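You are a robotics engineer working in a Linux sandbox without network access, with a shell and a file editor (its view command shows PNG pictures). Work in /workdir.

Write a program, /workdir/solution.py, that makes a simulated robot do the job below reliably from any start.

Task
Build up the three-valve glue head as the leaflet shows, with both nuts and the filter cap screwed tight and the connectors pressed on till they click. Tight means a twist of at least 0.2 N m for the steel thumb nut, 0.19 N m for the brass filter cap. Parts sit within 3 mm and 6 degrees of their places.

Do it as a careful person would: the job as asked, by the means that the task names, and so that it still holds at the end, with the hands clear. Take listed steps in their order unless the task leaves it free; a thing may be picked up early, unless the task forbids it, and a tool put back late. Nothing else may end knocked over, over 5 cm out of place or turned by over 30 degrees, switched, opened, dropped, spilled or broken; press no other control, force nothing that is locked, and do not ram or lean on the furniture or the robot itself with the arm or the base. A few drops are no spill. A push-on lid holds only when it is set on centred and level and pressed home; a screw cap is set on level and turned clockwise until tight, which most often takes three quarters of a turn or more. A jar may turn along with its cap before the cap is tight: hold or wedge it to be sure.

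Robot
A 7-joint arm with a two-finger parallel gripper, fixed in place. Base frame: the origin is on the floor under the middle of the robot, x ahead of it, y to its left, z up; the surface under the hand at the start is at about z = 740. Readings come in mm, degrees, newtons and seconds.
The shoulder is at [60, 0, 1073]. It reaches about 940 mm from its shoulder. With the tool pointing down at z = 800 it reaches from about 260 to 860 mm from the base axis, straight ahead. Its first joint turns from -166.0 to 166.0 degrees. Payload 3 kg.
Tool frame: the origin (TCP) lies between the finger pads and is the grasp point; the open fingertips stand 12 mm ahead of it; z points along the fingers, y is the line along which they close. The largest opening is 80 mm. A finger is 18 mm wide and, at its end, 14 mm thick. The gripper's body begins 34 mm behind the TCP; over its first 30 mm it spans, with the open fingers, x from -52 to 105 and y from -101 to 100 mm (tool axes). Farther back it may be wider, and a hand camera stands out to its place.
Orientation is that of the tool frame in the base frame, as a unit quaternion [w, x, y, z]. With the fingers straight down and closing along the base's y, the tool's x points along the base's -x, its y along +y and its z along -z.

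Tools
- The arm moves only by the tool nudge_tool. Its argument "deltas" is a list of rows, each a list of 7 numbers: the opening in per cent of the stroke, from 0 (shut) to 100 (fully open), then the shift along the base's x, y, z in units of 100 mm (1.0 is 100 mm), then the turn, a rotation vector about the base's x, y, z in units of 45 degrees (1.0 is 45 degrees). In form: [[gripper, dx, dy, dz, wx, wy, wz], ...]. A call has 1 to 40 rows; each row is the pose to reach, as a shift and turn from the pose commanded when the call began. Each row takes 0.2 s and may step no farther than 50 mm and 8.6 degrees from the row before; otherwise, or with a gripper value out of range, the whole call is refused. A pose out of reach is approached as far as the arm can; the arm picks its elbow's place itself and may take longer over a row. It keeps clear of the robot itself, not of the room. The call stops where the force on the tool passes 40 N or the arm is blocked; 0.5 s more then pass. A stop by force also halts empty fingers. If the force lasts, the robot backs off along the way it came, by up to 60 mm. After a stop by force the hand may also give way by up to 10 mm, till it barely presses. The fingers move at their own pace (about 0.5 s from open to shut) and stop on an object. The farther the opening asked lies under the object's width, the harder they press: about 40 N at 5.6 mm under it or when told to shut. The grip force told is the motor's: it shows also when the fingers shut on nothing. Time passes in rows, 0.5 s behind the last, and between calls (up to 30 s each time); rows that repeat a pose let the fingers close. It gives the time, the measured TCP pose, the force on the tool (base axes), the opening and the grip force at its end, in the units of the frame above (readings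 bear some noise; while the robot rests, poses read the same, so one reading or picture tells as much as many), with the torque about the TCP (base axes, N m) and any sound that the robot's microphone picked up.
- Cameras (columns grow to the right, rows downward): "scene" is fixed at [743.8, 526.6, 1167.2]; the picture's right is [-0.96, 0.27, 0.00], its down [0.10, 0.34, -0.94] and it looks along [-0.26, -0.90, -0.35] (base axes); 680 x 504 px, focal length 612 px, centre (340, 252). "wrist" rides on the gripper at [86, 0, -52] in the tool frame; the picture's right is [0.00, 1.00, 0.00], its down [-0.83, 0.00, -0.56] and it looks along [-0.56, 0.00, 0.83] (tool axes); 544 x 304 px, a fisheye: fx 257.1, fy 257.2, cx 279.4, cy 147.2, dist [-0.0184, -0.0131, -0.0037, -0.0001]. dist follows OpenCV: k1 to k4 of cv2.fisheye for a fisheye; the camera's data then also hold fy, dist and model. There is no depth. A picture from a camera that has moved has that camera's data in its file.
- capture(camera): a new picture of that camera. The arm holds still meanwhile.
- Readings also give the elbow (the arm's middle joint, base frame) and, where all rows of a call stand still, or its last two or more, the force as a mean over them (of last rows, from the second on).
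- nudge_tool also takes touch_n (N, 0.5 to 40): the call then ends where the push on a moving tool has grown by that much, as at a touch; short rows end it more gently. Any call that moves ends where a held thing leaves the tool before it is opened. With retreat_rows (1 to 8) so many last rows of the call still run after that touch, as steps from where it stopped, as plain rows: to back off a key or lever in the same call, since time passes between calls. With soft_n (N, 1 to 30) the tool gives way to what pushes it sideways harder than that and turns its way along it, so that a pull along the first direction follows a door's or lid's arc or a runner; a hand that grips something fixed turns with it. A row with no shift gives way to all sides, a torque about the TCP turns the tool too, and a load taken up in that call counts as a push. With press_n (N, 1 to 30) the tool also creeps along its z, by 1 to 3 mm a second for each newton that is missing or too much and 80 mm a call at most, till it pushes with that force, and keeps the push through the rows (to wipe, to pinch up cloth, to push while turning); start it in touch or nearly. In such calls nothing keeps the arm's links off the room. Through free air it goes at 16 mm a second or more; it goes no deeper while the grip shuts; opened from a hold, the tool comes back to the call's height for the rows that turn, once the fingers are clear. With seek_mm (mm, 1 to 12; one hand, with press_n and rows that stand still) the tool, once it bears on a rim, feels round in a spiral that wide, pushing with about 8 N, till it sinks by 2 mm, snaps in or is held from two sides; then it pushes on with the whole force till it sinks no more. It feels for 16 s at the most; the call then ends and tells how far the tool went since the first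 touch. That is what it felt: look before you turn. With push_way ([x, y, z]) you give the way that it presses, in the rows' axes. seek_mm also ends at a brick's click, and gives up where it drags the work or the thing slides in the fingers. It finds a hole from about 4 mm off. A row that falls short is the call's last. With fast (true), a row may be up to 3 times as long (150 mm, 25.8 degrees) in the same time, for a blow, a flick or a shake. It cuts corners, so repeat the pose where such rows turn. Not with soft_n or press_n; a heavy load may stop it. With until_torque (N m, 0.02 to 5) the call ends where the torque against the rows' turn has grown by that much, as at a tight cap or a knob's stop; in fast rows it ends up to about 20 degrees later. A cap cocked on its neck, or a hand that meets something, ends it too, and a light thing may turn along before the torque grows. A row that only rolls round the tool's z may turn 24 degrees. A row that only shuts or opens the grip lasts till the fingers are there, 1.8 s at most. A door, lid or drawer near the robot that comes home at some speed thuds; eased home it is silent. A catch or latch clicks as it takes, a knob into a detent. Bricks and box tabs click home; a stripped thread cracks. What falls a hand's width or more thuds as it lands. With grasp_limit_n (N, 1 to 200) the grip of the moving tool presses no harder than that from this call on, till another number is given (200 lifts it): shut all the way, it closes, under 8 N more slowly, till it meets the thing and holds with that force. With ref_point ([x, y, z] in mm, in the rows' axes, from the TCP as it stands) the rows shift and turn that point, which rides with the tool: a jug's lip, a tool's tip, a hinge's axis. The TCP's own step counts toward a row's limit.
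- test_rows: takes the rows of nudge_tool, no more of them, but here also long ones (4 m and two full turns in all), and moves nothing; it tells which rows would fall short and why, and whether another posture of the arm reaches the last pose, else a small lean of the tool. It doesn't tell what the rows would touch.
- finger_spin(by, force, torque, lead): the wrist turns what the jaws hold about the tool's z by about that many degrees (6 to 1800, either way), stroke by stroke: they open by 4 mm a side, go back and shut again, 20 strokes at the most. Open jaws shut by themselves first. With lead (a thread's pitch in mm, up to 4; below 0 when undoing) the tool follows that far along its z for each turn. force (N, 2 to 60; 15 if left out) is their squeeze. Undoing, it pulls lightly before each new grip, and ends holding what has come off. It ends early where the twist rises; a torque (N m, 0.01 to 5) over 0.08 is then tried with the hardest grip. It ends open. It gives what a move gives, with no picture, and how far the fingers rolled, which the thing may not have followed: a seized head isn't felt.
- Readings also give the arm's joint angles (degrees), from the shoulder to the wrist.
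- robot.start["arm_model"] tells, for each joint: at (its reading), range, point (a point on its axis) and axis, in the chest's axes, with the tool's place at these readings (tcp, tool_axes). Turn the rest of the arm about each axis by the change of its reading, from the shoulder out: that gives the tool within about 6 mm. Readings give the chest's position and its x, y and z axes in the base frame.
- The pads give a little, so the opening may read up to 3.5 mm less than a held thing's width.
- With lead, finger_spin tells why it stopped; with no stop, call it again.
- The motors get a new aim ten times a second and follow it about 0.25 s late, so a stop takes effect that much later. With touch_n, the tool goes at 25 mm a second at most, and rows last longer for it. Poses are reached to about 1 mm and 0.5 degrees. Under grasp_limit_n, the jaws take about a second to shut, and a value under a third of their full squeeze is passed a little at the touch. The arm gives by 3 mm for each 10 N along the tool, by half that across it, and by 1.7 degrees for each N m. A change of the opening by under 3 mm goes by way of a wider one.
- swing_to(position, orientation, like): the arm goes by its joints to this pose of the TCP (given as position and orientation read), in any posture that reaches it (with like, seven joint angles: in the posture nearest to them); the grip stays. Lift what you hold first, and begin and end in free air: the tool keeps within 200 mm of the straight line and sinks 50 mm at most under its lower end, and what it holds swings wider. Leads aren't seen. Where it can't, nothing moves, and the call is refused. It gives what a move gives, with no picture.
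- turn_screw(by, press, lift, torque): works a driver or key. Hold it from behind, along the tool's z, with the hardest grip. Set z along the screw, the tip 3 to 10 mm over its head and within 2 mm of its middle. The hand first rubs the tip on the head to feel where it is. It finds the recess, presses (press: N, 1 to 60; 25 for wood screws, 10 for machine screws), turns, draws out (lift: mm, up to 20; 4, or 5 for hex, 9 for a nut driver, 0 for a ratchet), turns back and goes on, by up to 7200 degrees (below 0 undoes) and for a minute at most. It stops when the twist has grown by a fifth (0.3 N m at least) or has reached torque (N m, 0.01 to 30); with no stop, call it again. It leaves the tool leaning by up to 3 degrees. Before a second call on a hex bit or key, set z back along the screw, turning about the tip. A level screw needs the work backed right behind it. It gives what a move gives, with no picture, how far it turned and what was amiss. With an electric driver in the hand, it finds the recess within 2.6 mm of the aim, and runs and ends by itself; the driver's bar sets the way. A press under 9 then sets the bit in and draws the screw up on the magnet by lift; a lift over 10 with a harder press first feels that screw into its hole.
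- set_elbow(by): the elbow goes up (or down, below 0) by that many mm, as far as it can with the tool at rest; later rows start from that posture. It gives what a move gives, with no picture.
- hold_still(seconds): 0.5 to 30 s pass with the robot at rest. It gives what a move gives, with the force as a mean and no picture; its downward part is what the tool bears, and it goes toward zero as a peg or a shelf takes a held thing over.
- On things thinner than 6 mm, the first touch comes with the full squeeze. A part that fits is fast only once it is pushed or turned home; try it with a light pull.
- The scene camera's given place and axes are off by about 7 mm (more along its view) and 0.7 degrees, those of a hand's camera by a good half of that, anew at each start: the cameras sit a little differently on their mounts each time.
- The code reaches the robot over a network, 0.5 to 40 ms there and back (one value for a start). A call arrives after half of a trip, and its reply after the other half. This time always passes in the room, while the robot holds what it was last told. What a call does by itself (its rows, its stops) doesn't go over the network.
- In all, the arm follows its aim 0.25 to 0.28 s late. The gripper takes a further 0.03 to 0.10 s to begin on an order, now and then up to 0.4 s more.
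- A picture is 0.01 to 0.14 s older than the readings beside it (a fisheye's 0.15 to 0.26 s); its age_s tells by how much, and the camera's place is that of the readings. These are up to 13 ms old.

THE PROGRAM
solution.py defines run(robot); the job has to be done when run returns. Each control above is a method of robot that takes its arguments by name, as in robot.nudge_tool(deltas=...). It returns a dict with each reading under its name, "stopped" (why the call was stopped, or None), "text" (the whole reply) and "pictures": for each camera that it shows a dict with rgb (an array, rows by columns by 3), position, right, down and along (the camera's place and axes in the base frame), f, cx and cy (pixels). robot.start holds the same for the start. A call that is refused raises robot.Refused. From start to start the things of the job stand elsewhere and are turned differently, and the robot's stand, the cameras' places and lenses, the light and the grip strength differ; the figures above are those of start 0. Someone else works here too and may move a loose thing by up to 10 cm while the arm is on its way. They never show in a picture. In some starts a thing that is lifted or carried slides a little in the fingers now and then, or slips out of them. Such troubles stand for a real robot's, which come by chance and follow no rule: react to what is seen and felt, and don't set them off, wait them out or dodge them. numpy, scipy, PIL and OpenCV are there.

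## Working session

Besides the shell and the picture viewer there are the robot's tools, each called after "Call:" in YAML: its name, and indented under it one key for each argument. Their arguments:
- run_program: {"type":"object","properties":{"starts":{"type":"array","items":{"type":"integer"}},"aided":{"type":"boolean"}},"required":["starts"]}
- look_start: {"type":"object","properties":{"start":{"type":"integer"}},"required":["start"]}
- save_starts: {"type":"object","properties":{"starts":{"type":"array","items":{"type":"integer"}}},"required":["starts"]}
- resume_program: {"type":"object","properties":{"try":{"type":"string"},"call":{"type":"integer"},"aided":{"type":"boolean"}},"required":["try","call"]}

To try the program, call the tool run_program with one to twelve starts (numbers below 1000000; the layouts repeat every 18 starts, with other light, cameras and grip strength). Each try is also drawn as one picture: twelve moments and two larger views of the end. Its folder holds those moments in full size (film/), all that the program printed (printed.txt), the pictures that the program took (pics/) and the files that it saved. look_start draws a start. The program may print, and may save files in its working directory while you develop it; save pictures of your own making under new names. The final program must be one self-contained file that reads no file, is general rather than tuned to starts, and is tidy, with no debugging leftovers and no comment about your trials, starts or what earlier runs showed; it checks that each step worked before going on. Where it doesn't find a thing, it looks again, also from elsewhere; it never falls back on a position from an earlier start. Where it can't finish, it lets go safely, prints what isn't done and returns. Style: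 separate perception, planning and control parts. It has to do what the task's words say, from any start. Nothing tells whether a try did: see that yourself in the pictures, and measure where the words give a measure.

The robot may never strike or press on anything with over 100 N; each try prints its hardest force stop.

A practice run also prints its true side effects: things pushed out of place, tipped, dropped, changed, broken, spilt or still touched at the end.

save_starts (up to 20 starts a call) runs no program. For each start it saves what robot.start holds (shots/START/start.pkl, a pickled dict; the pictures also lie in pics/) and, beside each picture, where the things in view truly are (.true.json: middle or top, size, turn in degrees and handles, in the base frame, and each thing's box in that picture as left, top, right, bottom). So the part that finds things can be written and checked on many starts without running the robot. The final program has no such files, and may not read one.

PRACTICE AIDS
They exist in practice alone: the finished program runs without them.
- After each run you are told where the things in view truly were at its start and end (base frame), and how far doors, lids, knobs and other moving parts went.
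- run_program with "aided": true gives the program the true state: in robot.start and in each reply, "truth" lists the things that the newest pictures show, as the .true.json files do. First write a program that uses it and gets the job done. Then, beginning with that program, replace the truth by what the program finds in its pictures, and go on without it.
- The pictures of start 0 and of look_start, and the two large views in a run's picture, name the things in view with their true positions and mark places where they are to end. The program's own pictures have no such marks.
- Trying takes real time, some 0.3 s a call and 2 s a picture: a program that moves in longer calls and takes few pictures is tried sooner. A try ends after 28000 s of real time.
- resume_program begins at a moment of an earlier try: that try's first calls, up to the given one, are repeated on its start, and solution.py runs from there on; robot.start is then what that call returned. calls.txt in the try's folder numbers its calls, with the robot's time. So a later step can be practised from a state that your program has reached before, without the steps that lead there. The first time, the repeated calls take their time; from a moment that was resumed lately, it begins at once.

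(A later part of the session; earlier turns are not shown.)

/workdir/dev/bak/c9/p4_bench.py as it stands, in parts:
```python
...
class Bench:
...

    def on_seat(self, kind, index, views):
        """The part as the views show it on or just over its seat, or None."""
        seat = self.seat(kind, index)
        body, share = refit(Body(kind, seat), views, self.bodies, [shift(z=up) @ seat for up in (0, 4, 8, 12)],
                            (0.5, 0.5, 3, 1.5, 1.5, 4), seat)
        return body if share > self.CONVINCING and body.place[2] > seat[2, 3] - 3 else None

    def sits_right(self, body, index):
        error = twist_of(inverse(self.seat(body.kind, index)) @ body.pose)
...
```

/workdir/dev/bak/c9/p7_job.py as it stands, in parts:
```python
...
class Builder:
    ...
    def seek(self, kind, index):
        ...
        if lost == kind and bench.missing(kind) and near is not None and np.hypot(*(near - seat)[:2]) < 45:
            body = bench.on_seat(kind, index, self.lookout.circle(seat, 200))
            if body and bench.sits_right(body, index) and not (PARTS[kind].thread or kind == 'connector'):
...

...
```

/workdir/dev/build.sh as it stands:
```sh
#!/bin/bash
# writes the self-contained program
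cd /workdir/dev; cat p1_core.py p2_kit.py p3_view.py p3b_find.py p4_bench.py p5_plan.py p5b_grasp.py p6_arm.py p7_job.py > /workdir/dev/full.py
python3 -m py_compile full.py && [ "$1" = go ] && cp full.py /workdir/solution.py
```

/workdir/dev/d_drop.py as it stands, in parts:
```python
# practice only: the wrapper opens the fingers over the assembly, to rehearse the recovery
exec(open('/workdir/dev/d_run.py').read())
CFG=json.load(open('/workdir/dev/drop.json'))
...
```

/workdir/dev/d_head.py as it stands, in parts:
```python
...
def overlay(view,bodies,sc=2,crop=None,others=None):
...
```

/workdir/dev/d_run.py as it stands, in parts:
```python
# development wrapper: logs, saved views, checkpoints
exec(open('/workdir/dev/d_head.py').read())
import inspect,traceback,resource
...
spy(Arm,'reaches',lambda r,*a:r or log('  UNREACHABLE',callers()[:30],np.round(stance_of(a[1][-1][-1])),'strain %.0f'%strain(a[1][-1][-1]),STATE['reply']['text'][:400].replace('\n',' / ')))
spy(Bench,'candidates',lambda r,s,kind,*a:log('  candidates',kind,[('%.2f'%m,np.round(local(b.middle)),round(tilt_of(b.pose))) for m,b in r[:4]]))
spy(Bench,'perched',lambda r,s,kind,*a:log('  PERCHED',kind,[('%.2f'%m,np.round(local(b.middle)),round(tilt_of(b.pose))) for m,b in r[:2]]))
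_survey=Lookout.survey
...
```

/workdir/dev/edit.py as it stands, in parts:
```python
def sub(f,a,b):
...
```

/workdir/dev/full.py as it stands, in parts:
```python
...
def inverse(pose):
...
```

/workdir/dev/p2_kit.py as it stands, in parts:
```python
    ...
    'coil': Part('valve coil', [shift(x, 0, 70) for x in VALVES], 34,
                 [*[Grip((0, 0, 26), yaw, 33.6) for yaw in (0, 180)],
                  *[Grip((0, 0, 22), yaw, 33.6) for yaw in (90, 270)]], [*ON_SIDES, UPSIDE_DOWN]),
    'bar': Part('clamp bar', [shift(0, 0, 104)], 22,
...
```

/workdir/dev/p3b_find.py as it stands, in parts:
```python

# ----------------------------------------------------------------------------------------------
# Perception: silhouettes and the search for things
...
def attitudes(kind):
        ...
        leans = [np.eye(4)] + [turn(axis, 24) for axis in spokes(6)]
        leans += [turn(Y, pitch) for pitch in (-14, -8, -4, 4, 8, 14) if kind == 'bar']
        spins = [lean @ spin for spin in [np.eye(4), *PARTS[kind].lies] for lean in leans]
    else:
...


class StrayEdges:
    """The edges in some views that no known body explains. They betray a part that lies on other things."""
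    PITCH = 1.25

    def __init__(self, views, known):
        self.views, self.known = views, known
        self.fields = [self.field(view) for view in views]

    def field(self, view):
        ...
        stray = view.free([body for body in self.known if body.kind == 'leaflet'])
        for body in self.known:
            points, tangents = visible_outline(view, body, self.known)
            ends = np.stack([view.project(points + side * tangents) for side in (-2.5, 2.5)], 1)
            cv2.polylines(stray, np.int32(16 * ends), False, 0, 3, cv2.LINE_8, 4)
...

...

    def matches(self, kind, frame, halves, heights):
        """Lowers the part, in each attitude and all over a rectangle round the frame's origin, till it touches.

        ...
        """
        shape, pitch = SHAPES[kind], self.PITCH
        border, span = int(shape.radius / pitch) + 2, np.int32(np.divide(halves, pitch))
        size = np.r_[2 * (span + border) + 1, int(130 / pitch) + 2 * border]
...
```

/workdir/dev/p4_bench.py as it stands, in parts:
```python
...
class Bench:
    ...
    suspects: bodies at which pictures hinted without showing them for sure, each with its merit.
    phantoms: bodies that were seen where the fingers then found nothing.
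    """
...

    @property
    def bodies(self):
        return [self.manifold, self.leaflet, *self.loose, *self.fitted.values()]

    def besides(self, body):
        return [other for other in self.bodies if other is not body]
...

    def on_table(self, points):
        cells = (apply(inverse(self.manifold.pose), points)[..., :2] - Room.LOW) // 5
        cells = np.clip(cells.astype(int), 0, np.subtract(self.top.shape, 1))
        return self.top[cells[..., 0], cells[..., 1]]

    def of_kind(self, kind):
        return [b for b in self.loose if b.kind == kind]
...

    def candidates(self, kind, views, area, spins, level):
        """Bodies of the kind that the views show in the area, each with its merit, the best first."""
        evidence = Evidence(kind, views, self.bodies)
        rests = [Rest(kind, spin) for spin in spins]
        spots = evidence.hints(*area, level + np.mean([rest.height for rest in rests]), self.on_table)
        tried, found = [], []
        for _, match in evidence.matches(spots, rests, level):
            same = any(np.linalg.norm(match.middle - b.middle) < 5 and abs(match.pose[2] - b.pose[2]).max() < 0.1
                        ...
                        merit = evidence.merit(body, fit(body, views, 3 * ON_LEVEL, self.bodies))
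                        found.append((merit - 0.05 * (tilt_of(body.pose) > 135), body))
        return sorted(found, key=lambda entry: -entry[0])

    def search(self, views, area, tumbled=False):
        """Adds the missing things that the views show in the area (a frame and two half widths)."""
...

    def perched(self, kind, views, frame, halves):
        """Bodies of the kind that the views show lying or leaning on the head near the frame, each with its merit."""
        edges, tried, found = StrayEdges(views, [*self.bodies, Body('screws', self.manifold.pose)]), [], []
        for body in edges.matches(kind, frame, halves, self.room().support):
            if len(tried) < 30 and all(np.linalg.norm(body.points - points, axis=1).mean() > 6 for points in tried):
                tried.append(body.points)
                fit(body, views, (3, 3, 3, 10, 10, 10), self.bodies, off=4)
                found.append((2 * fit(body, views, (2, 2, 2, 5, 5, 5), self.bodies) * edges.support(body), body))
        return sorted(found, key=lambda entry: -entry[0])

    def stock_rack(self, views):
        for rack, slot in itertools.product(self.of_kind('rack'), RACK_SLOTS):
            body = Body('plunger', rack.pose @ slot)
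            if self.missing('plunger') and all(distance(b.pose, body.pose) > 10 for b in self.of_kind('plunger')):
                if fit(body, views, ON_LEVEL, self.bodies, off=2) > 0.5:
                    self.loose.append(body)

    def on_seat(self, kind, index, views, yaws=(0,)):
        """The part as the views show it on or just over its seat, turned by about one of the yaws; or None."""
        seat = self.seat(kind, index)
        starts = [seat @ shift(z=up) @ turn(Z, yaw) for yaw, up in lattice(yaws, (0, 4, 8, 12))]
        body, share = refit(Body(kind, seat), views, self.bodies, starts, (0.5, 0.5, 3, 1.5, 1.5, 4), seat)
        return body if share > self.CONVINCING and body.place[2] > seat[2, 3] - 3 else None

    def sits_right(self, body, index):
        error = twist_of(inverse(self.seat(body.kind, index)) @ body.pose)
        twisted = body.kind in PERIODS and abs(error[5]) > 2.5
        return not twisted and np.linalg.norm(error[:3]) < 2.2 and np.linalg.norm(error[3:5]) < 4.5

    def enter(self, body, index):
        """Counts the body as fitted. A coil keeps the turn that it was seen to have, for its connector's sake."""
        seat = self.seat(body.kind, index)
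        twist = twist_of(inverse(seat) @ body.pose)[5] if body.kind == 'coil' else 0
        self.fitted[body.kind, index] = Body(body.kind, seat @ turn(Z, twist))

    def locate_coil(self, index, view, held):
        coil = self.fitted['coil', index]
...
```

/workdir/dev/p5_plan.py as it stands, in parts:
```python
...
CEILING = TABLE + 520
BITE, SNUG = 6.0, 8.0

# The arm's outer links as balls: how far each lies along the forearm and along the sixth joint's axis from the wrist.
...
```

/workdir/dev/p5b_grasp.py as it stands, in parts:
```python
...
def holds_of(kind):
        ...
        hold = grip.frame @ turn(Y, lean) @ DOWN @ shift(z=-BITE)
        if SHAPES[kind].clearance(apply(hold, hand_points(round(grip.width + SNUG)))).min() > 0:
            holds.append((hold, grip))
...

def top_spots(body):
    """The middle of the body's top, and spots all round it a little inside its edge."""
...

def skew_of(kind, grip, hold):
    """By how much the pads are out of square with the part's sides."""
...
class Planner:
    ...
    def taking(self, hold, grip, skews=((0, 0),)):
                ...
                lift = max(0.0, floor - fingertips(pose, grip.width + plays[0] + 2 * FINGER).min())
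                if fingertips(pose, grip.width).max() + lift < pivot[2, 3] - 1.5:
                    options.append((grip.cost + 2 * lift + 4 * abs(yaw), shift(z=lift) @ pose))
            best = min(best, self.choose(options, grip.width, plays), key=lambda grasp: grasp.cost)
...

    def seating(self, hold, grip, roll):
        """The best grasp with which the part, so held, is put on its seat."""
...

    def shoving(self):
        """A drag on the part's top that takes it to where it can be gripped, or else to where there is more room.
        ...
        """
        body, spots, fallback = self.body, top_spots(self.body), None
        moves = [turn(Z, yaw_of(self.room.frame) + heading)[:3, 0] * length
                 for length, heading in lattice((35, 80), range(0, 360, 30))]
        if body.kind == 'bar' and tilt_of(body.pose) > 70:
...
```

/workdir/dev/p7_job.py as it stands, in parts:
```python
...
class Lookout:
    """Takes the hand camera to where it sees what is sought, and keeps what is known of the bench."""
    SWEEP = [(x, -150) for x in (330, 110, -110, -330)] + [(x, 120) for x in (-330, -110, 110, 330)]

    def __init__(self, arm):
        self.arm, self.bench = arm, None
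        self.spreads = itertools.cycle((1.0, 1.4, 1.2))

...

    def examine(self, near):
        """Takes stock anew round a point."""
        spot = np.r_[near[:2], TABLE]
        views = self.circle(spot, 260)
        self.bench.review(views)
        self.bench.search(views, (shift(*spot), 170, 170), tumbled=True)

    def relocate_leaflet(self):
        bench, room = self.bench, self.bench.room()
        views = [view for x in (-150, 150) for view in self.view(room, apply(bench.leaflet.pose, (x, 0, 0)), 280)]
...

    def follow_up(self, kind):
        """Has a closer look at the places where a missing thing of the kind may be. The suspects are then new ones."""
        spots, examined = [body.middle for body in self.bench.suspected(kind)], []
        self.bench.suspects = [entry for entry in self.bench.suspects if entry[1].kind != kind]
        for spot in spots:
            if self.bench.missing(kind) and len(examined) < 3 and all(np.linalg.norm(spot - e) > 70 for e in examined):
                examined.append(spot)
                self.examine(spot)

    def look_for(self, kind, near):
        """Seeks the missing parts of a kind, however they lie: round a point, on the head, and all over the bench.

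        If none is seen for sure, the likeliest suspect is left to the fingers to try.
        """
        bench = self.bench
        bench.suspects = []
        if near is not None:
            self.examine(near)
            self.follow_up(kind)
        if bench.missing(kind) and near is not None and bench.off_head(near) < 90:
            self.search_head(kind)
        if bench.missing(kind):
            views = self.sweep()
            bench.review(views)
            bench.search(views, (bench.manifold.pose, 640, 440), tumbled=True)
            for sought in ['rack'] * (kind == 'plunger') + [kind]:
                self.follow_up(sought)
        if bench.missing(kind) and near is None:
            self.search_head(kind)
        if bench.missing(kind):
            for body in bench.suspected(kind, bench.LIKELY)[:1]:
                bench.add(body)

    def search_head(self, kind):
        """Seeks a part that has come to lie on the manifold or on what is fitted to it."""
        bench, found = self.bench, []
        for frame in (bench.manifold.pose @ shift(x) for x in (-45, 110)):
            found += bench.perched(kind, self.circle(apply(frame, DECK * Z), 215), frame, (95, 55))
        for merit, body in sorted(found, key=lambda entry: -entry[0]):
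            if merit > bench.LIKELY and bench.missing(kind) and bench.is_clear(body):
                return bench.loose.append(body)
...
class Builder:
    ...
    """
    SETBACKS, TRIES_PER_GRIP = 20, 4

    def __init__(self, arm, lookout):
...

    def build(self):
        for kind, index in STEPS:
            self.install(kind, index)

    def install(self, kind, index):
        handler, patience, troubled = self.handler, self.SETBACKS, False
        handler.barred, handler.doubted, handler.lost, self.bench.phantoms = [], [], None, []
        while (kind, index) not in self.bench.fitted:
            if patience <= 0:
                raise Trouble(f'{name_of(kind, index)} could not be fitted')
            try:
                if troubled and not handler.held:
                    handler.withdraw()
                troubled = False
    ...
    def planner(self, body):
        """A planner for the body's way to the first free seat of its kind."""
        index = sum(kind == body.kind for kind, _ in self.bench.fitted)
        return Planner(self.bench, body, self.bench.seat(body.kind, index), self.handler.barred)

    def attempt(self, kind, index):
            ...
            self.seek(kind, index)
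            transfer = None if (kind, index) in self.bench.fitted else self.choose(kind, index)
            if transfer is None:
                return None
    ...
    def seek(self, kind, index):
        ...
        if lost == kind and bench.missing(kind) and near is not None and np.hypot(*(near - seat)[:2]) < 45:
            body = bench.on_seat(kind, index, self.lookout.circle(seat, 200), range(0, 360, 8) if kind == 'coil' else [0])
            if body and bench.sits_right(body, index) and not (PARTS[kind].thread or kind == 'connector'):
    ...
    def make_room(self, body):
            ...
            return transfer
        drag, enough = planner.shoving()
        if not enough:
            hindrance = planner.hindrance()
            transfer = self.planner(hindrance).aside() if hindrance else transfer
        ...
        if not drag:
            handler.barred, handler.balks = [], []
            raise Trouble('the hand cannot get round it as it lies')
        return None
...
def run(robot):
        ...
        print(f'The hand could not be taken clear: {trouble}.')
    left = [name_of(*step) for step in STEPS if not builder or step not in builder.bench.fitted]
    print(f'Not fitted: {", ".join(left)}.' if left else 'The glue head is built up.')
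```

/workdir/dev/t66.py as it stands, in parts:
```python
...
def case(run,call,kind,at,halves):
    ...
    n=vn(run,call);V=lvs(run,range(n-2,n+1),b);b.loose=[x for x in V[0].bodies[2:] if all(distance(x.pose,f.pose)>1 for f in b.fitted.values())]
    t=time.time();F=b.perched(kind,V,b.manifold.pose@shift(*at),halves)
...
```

View /workdir/view/m.png

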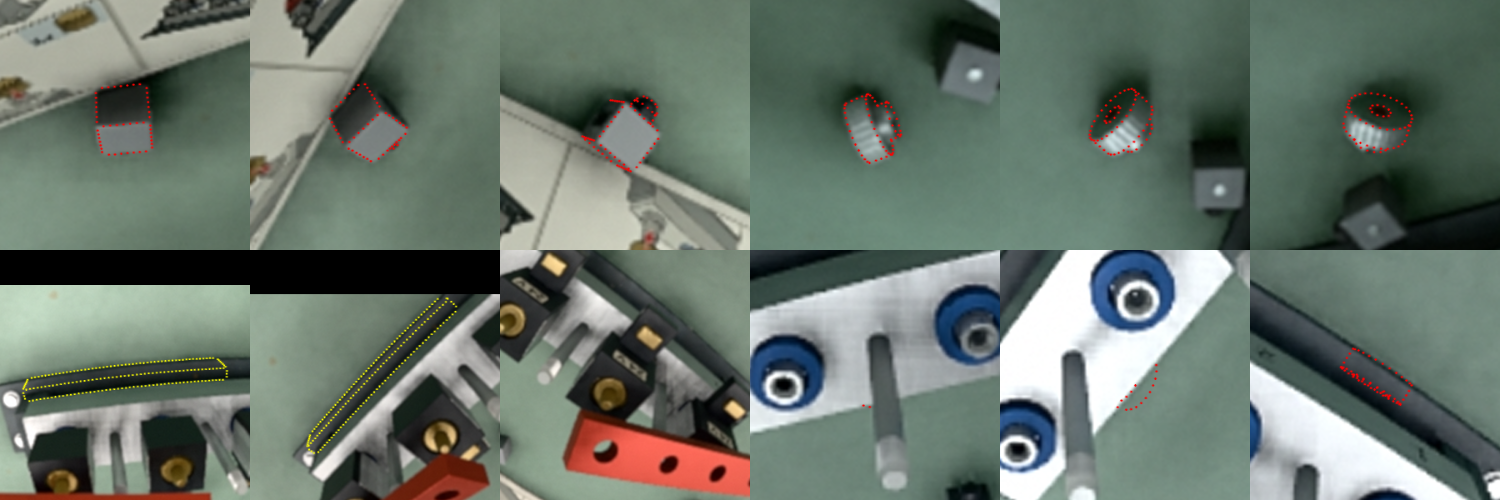

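```bash
cd /workdir/dev; cat > ed6.py <<'EOF'
from edit import *
sub('p3b_find.py','''    """The edges in some views that no known body explains. They betray a part that lies on other things."""
    PITCH = 1.25

    def __init__(self, views, known):
        self.views, self.known = views, known
''','''    """The edges in some views that no known body explains and that may be those of a kind of part.

    They betray a part also where it lies or leans on other things.
    """
    PITCH = 1.25

    def __init__(self, kind, views, known):
        self.kind, self.views, self.known = kind, views, known
''')
sub('p3b_find.py','''        for body in self.known:
            points, tangents = visible_outline(view, body, self.known)
            ends''','''        if COLOURS[self.kind][0] in ('red', 'blue', 'brass'):
            stray *= cv2.dilate(view.shows(COLOURS[self.kind][0]), Window.BAND)
        for body in self.known:
            points, tangents = visible_outline(view, body, self.known)
            ends''')
sub('p3b_find.py',"def matches(self, kind, frame, halves, heights):","def matches(self, frame, halves, heights):")
sub('p3b_find.py',"        shape, pitch = SHAPES[kind], self.PITCH\n        border","        kind, shape, pitch = self.kind, SHAPES[self.kind], self.PITCH\n        border")
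span('p4_bench.py','    def search(self','    def stock_rack','''    def perched(self, kind, views, frame, halves):
        """Bodies of the kind, lying or leaning on anything, that the views show in a rectangle; each with its merit."""
        edges, tried, found = StrayEdges(kind, views, [*self.bodies, Body('screws', self.manifold.pose)]), [], []
        for body in edges.matches(frame, halves, self.room().support):
            if len(tried) < 30 and all(np.linalg.norm(body.points - points, axis=1).mean() > 6 for points in tried):
                tried.append(body.points)
                fit(body, views, (3, 3, 3, 10, 10, 10), self.bodies, off=4)
                found.append((2.3 * fit(body, views, (2, 2, 2, 5, 5, 5), self.bodies) * edges.support(body), body))
        return found

    def weigh(self, candidates):
        """Adds the convincing candidates, as long as any are missing, and keeps the doubtful ones in mind."""
        for merit, body in sorted(candidates, key=lambda entry: -entry[0]):
            if merit > self.SUSPICIOUS and self.missing(body.kind) and self.is_clear(body):
                if merit > self.CONVINCING:
                    self.add(body)
                else:
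                    self.suspects.append((merit, body))

    def suspected(self, kind, least=0.0):
        """The suspects of the kind that nothing known rules out, the likeliest first."""
        ranked = sorted(self.suspects, key=lambda entry: -entry[0])
        return [body for merit, body in ranked if body.kind == kind and merit > least and self.is_clear(body)]

    def search(self, views, area, tumbled=False):
        """Adds the missing things that the views show on the table in the area (a frame and two half widths)."""
        for kind in self.SEARCH_ORDER:
            if kind == 'plunger':
                self.stock_rack(views)
            spins = [np.eye(4)] * (kind != 'plunger') + (PARTS[kind].lies if tumbled and kind in PARTS else [])
            if views and spins and self.missing(kind):
                self.weigh(self.candidates(kind, views, area, spins))

''')
sub('p4_bench.py',"def candidates(self, kind, views, area, spins, level):","def candidates(self, kind, views, area, spins):")
sub('p4_bench.py',"in the area, each with its merit, the best first.","on the table in the area, each with its merit.")
sub('p4_bench.py',"*area, level + np.mean","*area, TABLE + np.mean")
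sub('p4_bench.py',"evidence.matches(spots, rests, level)","evidence.matches(spots, rests)")
sub('p4_bench.py',"""(tilt_of(body.pose) > 135), body))
        return sorted(found, key=lambda entry: -entry[0])""","""(tilt_of(body.pose) > 135), body))
        return found""")
sub('p4_bench.py',"""    def on_table(self, points):
""","""    def on_table(self, points):
        \"\"\"Which points are over the free table top and within the arm's reach.\"\"\"
""")
sub('p4_bench.py',"        return self.top[cells[..., 0], cells[..., 1]]\n","        return self.top[cells[..., 0], cells[..., 1]] & (np.linalg.norm((points - SHOULDER)[..., :2], axis=-1) < 930)\n")
sub('p4_bench.py',"""    def of_kind(self, kind):""","""    def over_head(self, point):
        \"\"\"Whether the point is over the manifold or close beside it.\"\"\"
        return self.manifold.shape.clearance(apply(inverse(self.manifold.pose), [point]) * (1, 1, 0))[0] < 10

    def of_kind(self, kind):""")
span('p7_job.py','    def examine(self','    def relocate_leaflet','''    def examine(self, near):
        """Takes stock anew round a point, and gives the views."""
        spot = np.r_[near[:2], TABLE]
        views = self.circle(spot, 260)
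        self.bench.review(views)
        self.bench.search(views, (shift(*spot), 170, 170), tumbled=True)
        return views

''')
span('p7_job.py','    def follow_up(self','# ------','''    def follow_up(self, kind):
        """Has a closer look at up to three places, new ones, where a missing thing of the kind may be."""
        bench = self.bench
        for _ in range(3):
            fresh = [body.middle * (1, 1, 0) + TABLE * Z for body in bench.suspected(kind)
                     if all(np.linalg.norm(body.middle[:2] - spot[:2]) > 40 for spot in self.examined)]
            if not (fresh and bench.missing(kind)):
                return
            self.examined.append(fresh[0])
            bench.suspects = [(merit, body) for merit, body in bench.suspects
                              if np.linalg.norm(body.middle[:2] - fresh[0][:2]) > 40]
            views = self.examine(fresh[0])
            if bench.missing(kind) and kind in PARTS:
                bench.weigh(bench.perched(kind, views, shift(*fresh[0]), (30, 30)))

    def look_for(self, kind, near):
        """Seeks the missing parts of a kind, however they lie: round a point, all over the bench, and on the head.

        If none is seen for sure, the likeliest suspect is left to the fingers to try.
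        """
        bench = self.bench
        bench.suspects, self.examined = [], []
        if near is not None:
            self.examine(near)
            self.follow_up(kind)
        if bench.missing(kind):
            views = self.sweep()
            bench.review(views)
            bench.search(views, (bench.manifold.pose, 640, 440), tumbled=True)
            for sought in ['rack'] * (kind == 'plunger') + [kind]:
                self.follow_up(sought)
        for frame in (bench.manifold.pose @ shift(x) for x in (-45, 110)):
            if bench.missing(kind):
                bench.weigh(bench.perched(kind, self.circle(apply(frame, DECK * Z), 215), frame, (95, 55)))
        self.follow_up(kind)
        if bench.missing(kind):
            for body in bench.suspected(kind, bench.LIKELY)[:1]:
                bench.add(body)


''')
sub('p7_job.py',"        self.arm, self.bench = arm, None\n","        self.arm, self.bench, self.examined = arm, None, []\n")
sub('p7_job.py','''keeps what is known of the bench."""
''','''keeps what is known of the bench.

    examined: the places that have had their closer look in the present search.
    """
''')
# own shape in the way
sub('p5b_grasp.py',"hand_points(round(grip.width + SNUG)))).min() > 0:","hand_points(round(grip.width + SNUG)))).min() > LEEWAY:")
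sub('p5_plan.py',"BITE, SNUG = 6.0, 8.0\n","BITE, SNUG, LEEWAY = 6.0, 8.0, 2.0\n")
sub('p5b_grasp.py',"""                if fingertips(pose, grip.width).max() + lift < pivot[2, 3] - 1.5:
""","""                bites = fingertips(pose, grip.width).max() + lift < pivot[2, 3] - 1.5
                if bites and not (yaw and self.grazes(pose, grip.width + plays[0])):
""")
sub('p5b_grasp.py',"""    def seating(self""","""    def grazes(self, pose, opening):
        points = apply(inverse(self.body.pose) @ pose, hand_points(round(opening)))
        return self.body.shape.clearance(points[np.linalg.norm(points, axis=1) < 90]).min() < LEEWAY / 2

    def seating(self""")
sub('p2_kit.py',"""                 [*[Grip((0, 0, 26), yaw, 33.6) for yaw in (0, 180)],
""","""                 [*[Grip((0, 0, z), yaw, 33.6, cost) for yaw in (0, 180) for z, cost in ((26, 0), (30, 10))],
""")
for f,a in (('d_run.py',"for m,b in r[:4]]"),('d_run.py',"for m,b in r[:2]]"),): sub(f,a,a.replace('r[','sorted(r,key=lambda e:-e[0])['))
sub('t66.py',"F=b.perched(kind,V,b.manifold.pose@shift(*at),halves)","F=sorted(b.perched(kind,V,b.manifold.pose@shift(*at),halves),key=lambda e:-e[0])")
EOF
cat > t67.py <<'EOF'
exec(open('/workdir/dev/d_head.py').read())
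for k in PARTS:
    H=holds_of(k);print(k,[(PARTS[k].grips.index(g),)+(lambda L:(len(L),min(L),max(L)))([round(angle_between(h[:3,2],-Z)) for h,gg in H if gg is g] or [-1]) for g in PARTS[k].grips])
EOF
python3 t67.py; python3 ed6.py; ./build.sh; python3 t67.py; python3 t66.py "'034_start54',450,'bar',(-45,0),(95,55)" "'034_start52',296,'seal',(-45,0),(95,55)"
```

```text
seal [(0, 72, 0, 180)]
plunger [(0, 69, 0, 175), (1, 67, 0, 175)]
tube [(0, 65, 0, 175), (1, 67, 0, 175)]
coil [(0, 25, 0, 100), (1, 25, 0, 100), (2, 59, 0, 180), (3, 59, 0, 180)]
bar [(0, 37, 0, 180), (1, 36, 0, 180), (2, 36, 0, 180), (3, 48, 0, 180), (4, 48, 0, 180), (5, 48, 0, 180), (6, 48, 0, 180)]
nut [(0, 72, 0, 180)]
connector [(0, 72, 0, 180), (1, 72, 0, 180), (2, 72, 0, 180), (3, 72, 0, 180)]
filter [(0, 72, 0, 180), (1, 55, 0, 135)]
cap [(0, 56, 0, 180)]
seal [(0, 72, 0, 180)]
plunger [(0, 65, 0, 175), (1, 59, 0, 145)]
tube [(0, 51, 0, 125), (1, 57, 0, 140)]
coil [(0, 7, 0, 15), (1, 43, 0, 105), (2, 7, 0, 15), (3, 43, 0, 105), (4, 57, 0, 180), (5, 57, 0, 180)]
bar [(0, 36, 0, 180), (1, 32, 0, 180), (2, 32, 0, 180), (3, 47, 0, 180), (4, 47, 0, 180), (5, 47, 0, 180), (6, 47, 0, 180)]
nut [(0, 72, 0, 180)]
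connector [(0, 72, 0, 180), (1, 72, 0, 180), (2, 72, 0, 180), (3, 72, 0, 180)]
filter [(0, 70, 0, 180), (1, 55, 0, 135)]
cap [(0, 49, 0, 120)]
034_start54 450 bar 2000 39s [('0.16', (-55, -23, 99), 123), ('0.14', (-67, -4, 122), 25), ('0.14', (-56, -25, 98), 52)]
034_start52 296 seal 529 5s [('0.08', (0, 4, 66), 156), ('0.08', (0, 4, 66), 24), ('0.07', (0, 4, 68), 149)]
```

```bash
cd /workdir/dev; cat > t68.py <<'EOF'
__name__='x';exec(open('vw.py').read())
run='034_start57';cps=sorted(int(f.split('cp')[-1][:-4]) for f in glob.glob('/workdir/runs/%s/cp*'%run));b=lcp(run,cps[-1]);body=b.of_kind('connector')[0]
L=lambda p:np.round(apply(inverse(b.manifold.pose),p))
print(L(body.middle),np.round(inverse(b.manifold.pose)@body.pose,2)[:3,:3],np.round(body.middle))
p=Planner(b,body,b.seat('connector',2),[])
for s in top_spots(body):
    T=p.touches(s+1.5*Z);print(L(s),len(T),T and (round(T[0].cost),np.round(stance_of(T[0].pose)[3:])))
print(p.shoving())
EOF
python3 t68.py
```

```text
[ 15. -59.  11.] [[-0.   -0.79 -0.61]
 [ 0.    0.61 -0.79]
 [ 1.   -0.    0.  ]] [377. 515. 751.]
[ 11. -56.  22.] 0 []
[ 20. -55.  22.] 0 []
[ 12. -65.  22.] 0 []
[ 10. -47.  22.] 0 []
[  1. -58.  22.] 0 []
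[ 20. -54.  22.] 0 []
[ 10. -47.  22.] 0 []
(None, False)
```

```bash
cd /workdir/dev; cat >> t68.py <<'EOF'
import collections
spot=top_spots(body)[2]+1.5*Z;C=collections.Counter();room=p.whole_room;pts=hand_points(2)
for lean,yaw in lattice(range(-54,55,3),range(0,360,10)):
    tool=turn(Z,yaw_of(room.frame)+yaw)@turn(Y,lean)@DOWN;pose=shift(*spot-apply(tool,(-9*np.sign(lean),0,12)))@tool
    cells,h=room.cloud(pose,pts);bad=room.heights[cells]>h
    if abs(lean)>40 and bad.sum()<12: print(lean,yaw,bad.sum(),np.round(pts[bad][:2]).tolist(),room.heights[cells][bad][:2],round(room.arm_gap(Posture(pose).balls)),strain(pose))
EOF
python3 t68.py | tail -n +12 | head -12; cat > t69.py <<'EOF'
sys_argv=None
import sys;sys.argv=sys.argv[:1];exec(open('t66.py').read())
run='034_start54';n=vn(run,450);V=[lv(run,k) for k in range(n-2,n+1)]
print([(t['name'],np.round(t['centre']),t['yaw'],t['tilt']) for v in V for t in v.truth if 'bar' in t['name']][:1])
E=StrayEdges('bar',V,V[0].bodies);ims=[overlay(v,[],.9) for v in V]
for v,f in zip(V,E.fields):
    v.image=np.float32(cv2.cvtColor(np.uint8(np.dstack([np.degrees(np.arctan2(f[...,1],f[...,0]))%360/2,255+0*f[...,0],np.clip(255*np.hypot(f[...,0],f[...,1]),0,255)])),cv2.COLOR_HSV2RGB));ims.append(overlay(v,[],.9))
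grid(ims,3)
EOF
python3 t69.py
```

```text
-42.0 80.0 7 [[-9.0, 12.0, 12.0], [-9.0, 16.0, 12.0]] [98.79 99.59] 64 inf
-42.0 90.0 5 [[113.0, -14.0, -44.0], [113.0, -7.0, -44.0]] [0. 0.] 59 inf
-42.0 100.0 5 [[113.0, -14.0, -44.0], [113.0, -7.0, -44.0]] [0. 0.] 71 inf
-42.0 110.0 5 [[113.0, -14.0, -44.0], [113.0, -7.0, -44.0]] [0. 0.] 79 inf
-42.0 120.0 7 [[-18.0, -68.0, -31.0], [-18.0, -61.0, -31.0]] [79.9 79.9] 79 inf
42.0 250.0 11 [[5.0, -16.0, 12.0], [9.0, -12.0, 12.0]] [99.16 95.8 ] 78 inf
42.0 260.0 2 [[9.0, -12.0, 12.0], [9.0, -16.0, 12.0]] [98.79 99.59] 64 inf
42.0 270.0 0 [] [] 59 inf
42.0 280.0 0 [] [] 71 inf
42.0 290.0 0 [] [] 79 inf
42.0 300.0 2 [[18.0, 61.0, -31.0], [18.0, 68.0, -31.0]] [79.9 79.9] 79 inf
45.0 250.0 6 [[5.0, -16.0, 12.0], [9.0, -12.0, 12.0]] [97.56 95.8 ] 68 inf
[('red clamp bar', array([ 537., -287.,  858.]), -126.0, 27)]
```

View /workdir/view/m.png

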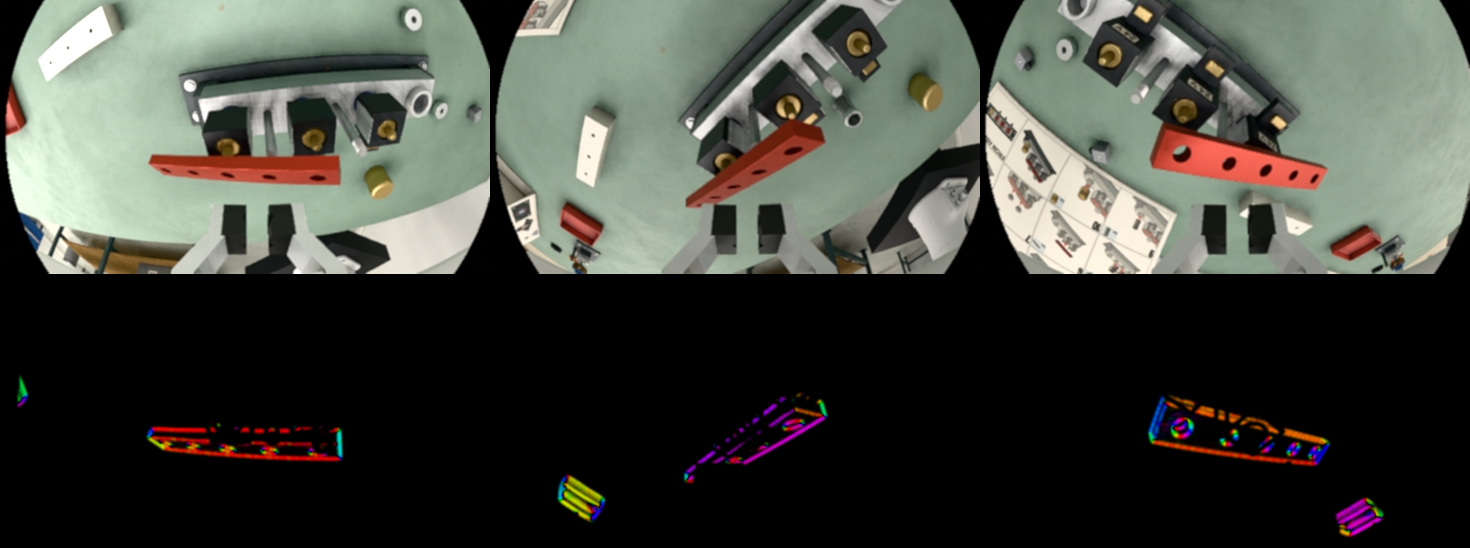

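```bash
cd /workdir/dev; cat > ed7.py <<'EOF'
from edit import *
sub('p4_bench.py',"""                fit(body, views, (3, 3, 3, 10, 10, 10), self.bodies, off=4)
""","""                edges.draw(body)
                fit(body, views, (3, 3, 3, 10, 10, 10), self.bodies)
""")
sub('p3b_find.py',"""    def matches(self, frame, halves, heights):""","""    def draw(self, body):
        \"\"\"Moves the body step by step to where its outline has more support.\"\"\"
        best = self.support(body)
        for step in (4, 4, 2, 2, 1):
            for twist in step * np.kron(np.diag([1, 1, 1] + [75 / body.shape.radius] * 3), [[1], [-1]]):
                middle = body.pose @ shift(*body.shape.middle)
                trial = Body(body.kind, nudged(middle, twist) @ shift(*-body.shape.middle))
                support = self.support(trial)
                if support > best:
                    best, body.pose = support, trial.pose

    def matches(self, frame, halves, heights):""")
sub('p4_bench.py',"len(tried) < 30 and","len(tried) < 16 and")
sub('p3b_find.py',"""        leans += [turn(Y, pitch) for pitch in (-14, -8, -4, 4, 8, 14) if kind == 'bar']
""","""        leans += [turn(Y, pitch) for pitch in (-34, -14, -6, 6, 14, 34) if kind == 'bar']
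""")
span('p5b_grasp.py','def top_spots','def skew_of','''def top_spots(body, inset):
    """The middle of the body's top, and spots all round it a little inside its edge."""
    top = body.points[body.points[:, 2] > body.points[:, 2].max() - 2]
    middle = np.r_[(top.min(0) + top.max(0))[:2] / 2, top[:, 2].max()]
    rays = (top[np.unique((top @ spokes(8).T).argmax(0))] - middle) * (1, 1, 0)
    lengths = np.linalg.norm(rays, axis=1)
    return [middle, *(middle + ray * max(0.6, 1 - inset / length) for ray, length in zip(rays, lengths) if length > 6)]


''')
sub('p5b_grasp.py',"    def shoving(self):","    def shoving(self, inset=12.0):")
sub('p5b_grasp.py',"top_spots(self.body), None","top_spots(self.body, inset), None")
sub('p7_job.py',"""        drag, enough = planner.shoving()
""","""        drag, enough = planner.shoving()
        drag, enough = (drag, enough) if drag else planner.shoving(inset=2.0)
""")
EOF
python3 ed7.py; sed -i 's/top_spots(body)/top_spots(body,2)/; s/p.shoving()/p.shoving(2)/' t68.py; python3 t68.py | sed -n 4,12p; python3 t66.py "'034_start54',450,'bar',(-45,0),(95,55)" "'034_start55',697,'connector',(42,193),(30,30)" "'034_start58',817,'nut',(89,101),(30,30)" "'034_start58',826,'nut',(-45,0),(95,55)" "'034_start56',303,'coil',(-45,0),(95,55)" "'034_start55',878,'connector',(-45,0),(95,55)"
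```

```text
[ 11. -56.  22.] 0 []
[ 24. -54.  22.] 0 []
[ 12. -70.  22.] 1 (49, array([  22.,  -15., -176.]))
[  9. -43.  22.] 0 []
[ -3. -58.  22.] 0 []
[ 24. -53.  22.] 0 []
[ 10. -43.  22.] 0 []
(None, False)
-42.0 70.0 7 [[-18.0, 75.0, -31.0], [-18.0, 82.0, -31.0]] [95.91 98.01] 79 inf
034_start54 450 bar 2084 46s [('0.84', (-65, -7, 118), 27), ('0.84', (-65, -7, 118), 27), ('0.20', (-64, -3, 118), 21)]
034_start55 697 connector 1085 9s [('0.51', (39, 189, 12), 89), ('0.38', (37, 190, 12), 97), ('0.37', (38, 190, 12), 146)]
034_start58 817 nut 529 7s [('0.37', (85, 97, 13), 90), ('0.21', (87, 99, 17), 165), ('0.20', (88, 99, 17), 164)]
034_start58 826 nut 529 8s [('0.38', (-55, 23, 50), 108), ('0.38', (-51, 22, 49), 108), ('0.38', (45, 23, 50), 108)]
034_start56 303 coil 1085 17s [('0.72', (-139, 48, 18), 92), ('0.44', (-139, 48, 18), 165), ('0.41', (-126, 35, 22), 112)]
034_start55 878 connector 1085 13s [('0.29', (30, -33, 58), 123), ('0.17', (19, -32, 56), 104), ('0.15', (27, 27, 64), 104)]
```

```bash
cd /workdir/dev; sed -i '/^import collections/,$d' t68.py; cat >> t68.py <<'EOF'
spot=top_spots(body,2)[2];poses=p.touches(spot+1.5*Z);print(np.round(stance_of(poses[0].pose)),strain(poses[0].pose),Posture(poses[0].pose).bend)
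for length,heading in lattice((35,80),range(180,360,30)):
    sh=Shove(body,spot,turn(Z,yaw_of(p.room.frame)+heading)[:3,0]*length)
    rubs=[np.count_nonzero(p.room.grown(1)[p.room.cloud(pose@inverse(body.pose),body.points)[0]]>1) for pose in sh.course()]
    way=[shift(*s*sh.move)@poses[0].pose for s in np.linspace(.1,1,7)]
    print(length,heading,rubs,round(Posture(way[-1]).bend),strain(way[-1]),max(p.room.cramp(q,hand_points(2)) for q in way))
EOF
python3 t68.py | tail -13
```

```text
[ 369.  511.  778.   22.  -15. -176.] 16.76299763815861 -13.296683431475344
35.0 180.0 [np.int64(23), np.int64(25), np.int64(25), np.int64(21), np.int64(12), np.int64(10), np.int64(23), np.int64(21), np.int64(17)] -12 14.107016158582333 inf
35.0 210.0 [np.int64(23), np.int64(19), np.int64(8), np.int64(4), np.int64(11), np.int64(0), np.int64(0), np.int64(0), np.int64(0)] -14 15.113636492689029 inf
35.0 240.0 [np.int64(23), np.int64(6), np.int64(4), np.int64(0), np.int64(0), np.int64(0), np.int64(0), np.int64(0), np.int64(0)] -16 inf inf
35.0 270.0 [np.int64(23), np.int64(6), np.int64(0), np.int64(0), np.int64(0), np.int64(0), np.int64(0), np.int64(0), np.int64(0)] -17 inf 16.0
35.0 300.0 [np.int64(23), np.int64(4), np.int64(0), np.int64(0), np.int64(0), np.int64(0), np.int64(0), np.int64(0), np.int64(0)] -17 inf inf
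35.0 330.0 [np.int64(23), np.int64(6), np.int64(0), np.int64(0), np.int64(0), np.int64(0), np.int64(0), np.int64(0), np.int64(0)] -16 inf inf
80.0 180.0 [np.int64(23), np.int64(25), np.int64(12), np.int64(21), np.int64(0), np.int64(0), np.int64(0), np.int64(0), np.int64(13)] -10 12.27585458848112 inf
80.0 210.0 [np.int64(23), np.int64(6), np.int64(0), np.int64(0), np.int64(0), np.int64(0), np.int64(0), np.int64(0), np.int64(0)] -14 14.644352492312926 inf
80.0 240.0 [np.int64(23), np.int64(2), np.int64(0), np.int64(0), np.int64(0), np.int64(0), np.int64(0), np.int64(0), np.int64(0)] -19 inf inf
80.0 270.0 [np.int64(23), np.int64(0), np.int64(0), np.int64(0), np.int64(0), np.int64(0), np.int64(0), np.int64(0), np.int64(0)] -22 inf 16.0
80.0 300.0 [np.int64(23), np.int64(0), np.int64(0), np.int64(0), np.int64(0), np.int64(0), np.int64(0), np.int64(0), np.int64(0)] -22 inf inf
80.0 330.0 [np.int64(23), np.int64(0), np.int64(0), np.int64(0), np.int64(0), np.int64(0), np.int64(0), np.int64(0), np.int64(0)] -19 inf inf
```

```bash
cd /workdir/dev; cat > t70.py <<'EOF'
exec(open('/workdir/dev/d_head.py').read())
s=pickle.load(open(sorted(glob.glob('/workdir/shots/*/start.pkl'))[0],'rb'))
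am=s['arm_model'];print([j['range'] for j in (am['joints'] if 'joints' in am else am)] if not isinstance(am,str) else am[:900])
w,x,y,z=s['orientation'];P=shift(*s['position']);P[:3,:3]=Rotation.from_quat([x,y,z,w]).as_matrix();print(s['joint angles'],Posture(P).bend)
EOF
python3 t70.py; grep -h UNREACH ../runs/03*/log.txt | sed 's/  */ /g' | cut -c12-260 | shuf -n 5 --random-source=t70.py
```

```text
] UNREACHABLE travel<set_down [148. 524. 762. -0. -55. -99.] strain 0 would fall short: row 5, 6, 7 (row 5: joint 6, 7 at its end (1 is at the shoulder); short by 58.0 mm and 23.0 degrees; another posture of the arm reaches the last pose)
] UNREACHABLE travel<set_down [172. 457. 762. -14. -53. -89.] strain 0 would fall short: row 4 (row 4: the arm would meet the robot's body; short by 33.0 mm and 17.0 degrees; another posture of the arm reaches the last pose)
] UNREACHABLE travel<set_down [148. 524. 762. -14. -53. -84.] strain 0 would fall short: row 4 (row 4: the arm would meet the robot's body; short by 39.0 mm and 14.0 degrees; another posture of the arm reaches the last pose)
] UNREACHABLE travel<set_down [ 172. 457. 762. -0. -55. -104.] strain 0 would fall short: row 5, 6, 7 (row 5: joint 6, 7 at its end (1 is at the shoulder); short by 26.0 mm and 14.0 degrees; another posture of the arm reaches the last pose)Traceback (most recent call last):
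  File "/workdir/dev/t70.py", line 3, in <module>
    am=s['arm_model'];print([j['range'] for j in (am['joints'] if 'joints' in am else am)] if not isinstance(am,str) else am[:900])
                             ~^^^^^^^^^
TypeError: string indices must be integers, not 'str'
```

```bash
cd /workdir/dev; cat > ed8.py <<'EOF'
from edit import *
sub('p4_bench.py',"""    def besides(self, body):""","""    @property
    def unfitted(self):
        return [step for step in STEPS if step not in self.fitted]

    def besides(self, body):""")
span('p4_bench.py','    def on_seat(self','    def sits_right','''    def on_seat(self, kind, index, views):
        """The part as the views show it on or just over its seat, or None. A coil may be turned on its tube."""
        seat, yaws = self.seat(kind, index), sorted(range(-48, 49, 8), key=abs) if kind == 'coil' else [0]
        starts = [seat @ shift(z=up) @ turn(Z, yaw) for yaw, up in lattice(yaws, (0, 4, 8, 12))]
        body, share = refit(Body(kind, seat), views, self.bodies, starts, (0.5, 0.5, 3, 1.5, 1.5, 4), seat)
        return body if share > self.CONVINCING and body.place[2] > seat[2, 3] - 3 else None

''')
sub('p4_bench.py',"""    def locate_coil(self""","""    def review_coils(self, views):
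        \"\"\"Counts those coils as loose again that the views show to have been knocked askew.\"\"\"
        for index in range(len(VALVES)):
            coil = self.fitted.pop(('coil', index))
            seen = self.on_seat('coil', index, views)
            if seen and not self.sits_right(seen, index):
                self.loose.append(seen)
            else:
                self.enter(seen or coil, index)

    def locate_coil(self""")
sub('p7_job.py',"self.lookout.circle(seat, 200), range(0, 360, 8) if kind == 'coil' else [0])","self.lookout.circle(seat, 200))")
span('p7_job.py','    def build(self):','            if patience <= 0','''    def build(self):
        for _ in range(len(STEPS) + self.REPEATS):
            if self.bench.unfitted:
                self.install(*self.bench.unfitted[0])

    def is_due(self, kind, index):
        return self.bench.unfitted[:1] == [(kind, index)]

    def install(self, kind, index):
        handler, patience, troubled = self.handler, self.SETBACKS, False
        handler.barred, handler.doubted, handler.lost, self.bench.phantoms = [], [], None, []
        while self.is_due(kind, index):
''')
sub('p7_job.py',"    SETBACKS, TRIES_PER_GRIP = 20, 4\n","    SETBACKS, TRIES_PER_GRIP, REPEATS = 24, 4, 8\n")
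sub('p7_job.py',"        index = sum(kind == body.kind for kind, _ in self.bench.fitted)\n","        index = next(index for kind, index in self.bench.unfitted if kind == body.kind)\n")
sub('p7_job.py',"""            transfer = None if (kind, index) in self.bench.fitted else self.choose(kind, index)
""","""            if kind == 'bar' and not any(self.bench.over_head(bar.middle) for bar in self.bench.of_kind('bar')):
                self.bench.review_coils(self.lookout.circle(apply(seat, (0, -10, -20)), 230))
            transfer = self.choose(kind, index) if self.is_due(kind, index) else None
""")
sub('p7_job.py',"""            handler.barred, handler.balks = [], []
            raise Trouble('the hand cannot""","""            self.bench.phantoms += [body] * (not handler.barred)
            handler.barred, handler.balks = [], []
            raise Trouble('the hand cannot""")
sub('p7_job.py',"phantoms: bodies","phantoms: bodies") if False else None
sub('p4_bench.py',"    phantoms: bodies that were seen where the fingers then found nothing.","    phantoms: bodies that were seen where the fingers then found nothing, or where they cannot go.")
sub('p7_job.py',"""    left = [name_of(*step) for step in STEPS if not builder or step not in builder.bench.fitted]
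""","""    left = [name_of(*step) for step in (builder.bench.unfitted if builder else STEPS)]
""")
sub('p5b_grasp.py',"lattice((35, 80), range(0, 360, 30))","lattice((20, 40, 80), range(0, 360, 30))")
EOF
python3 ed8.py; ./build.sh go; grep -n "off_head\|search_head" p*.py
```

```text
(no output)
```

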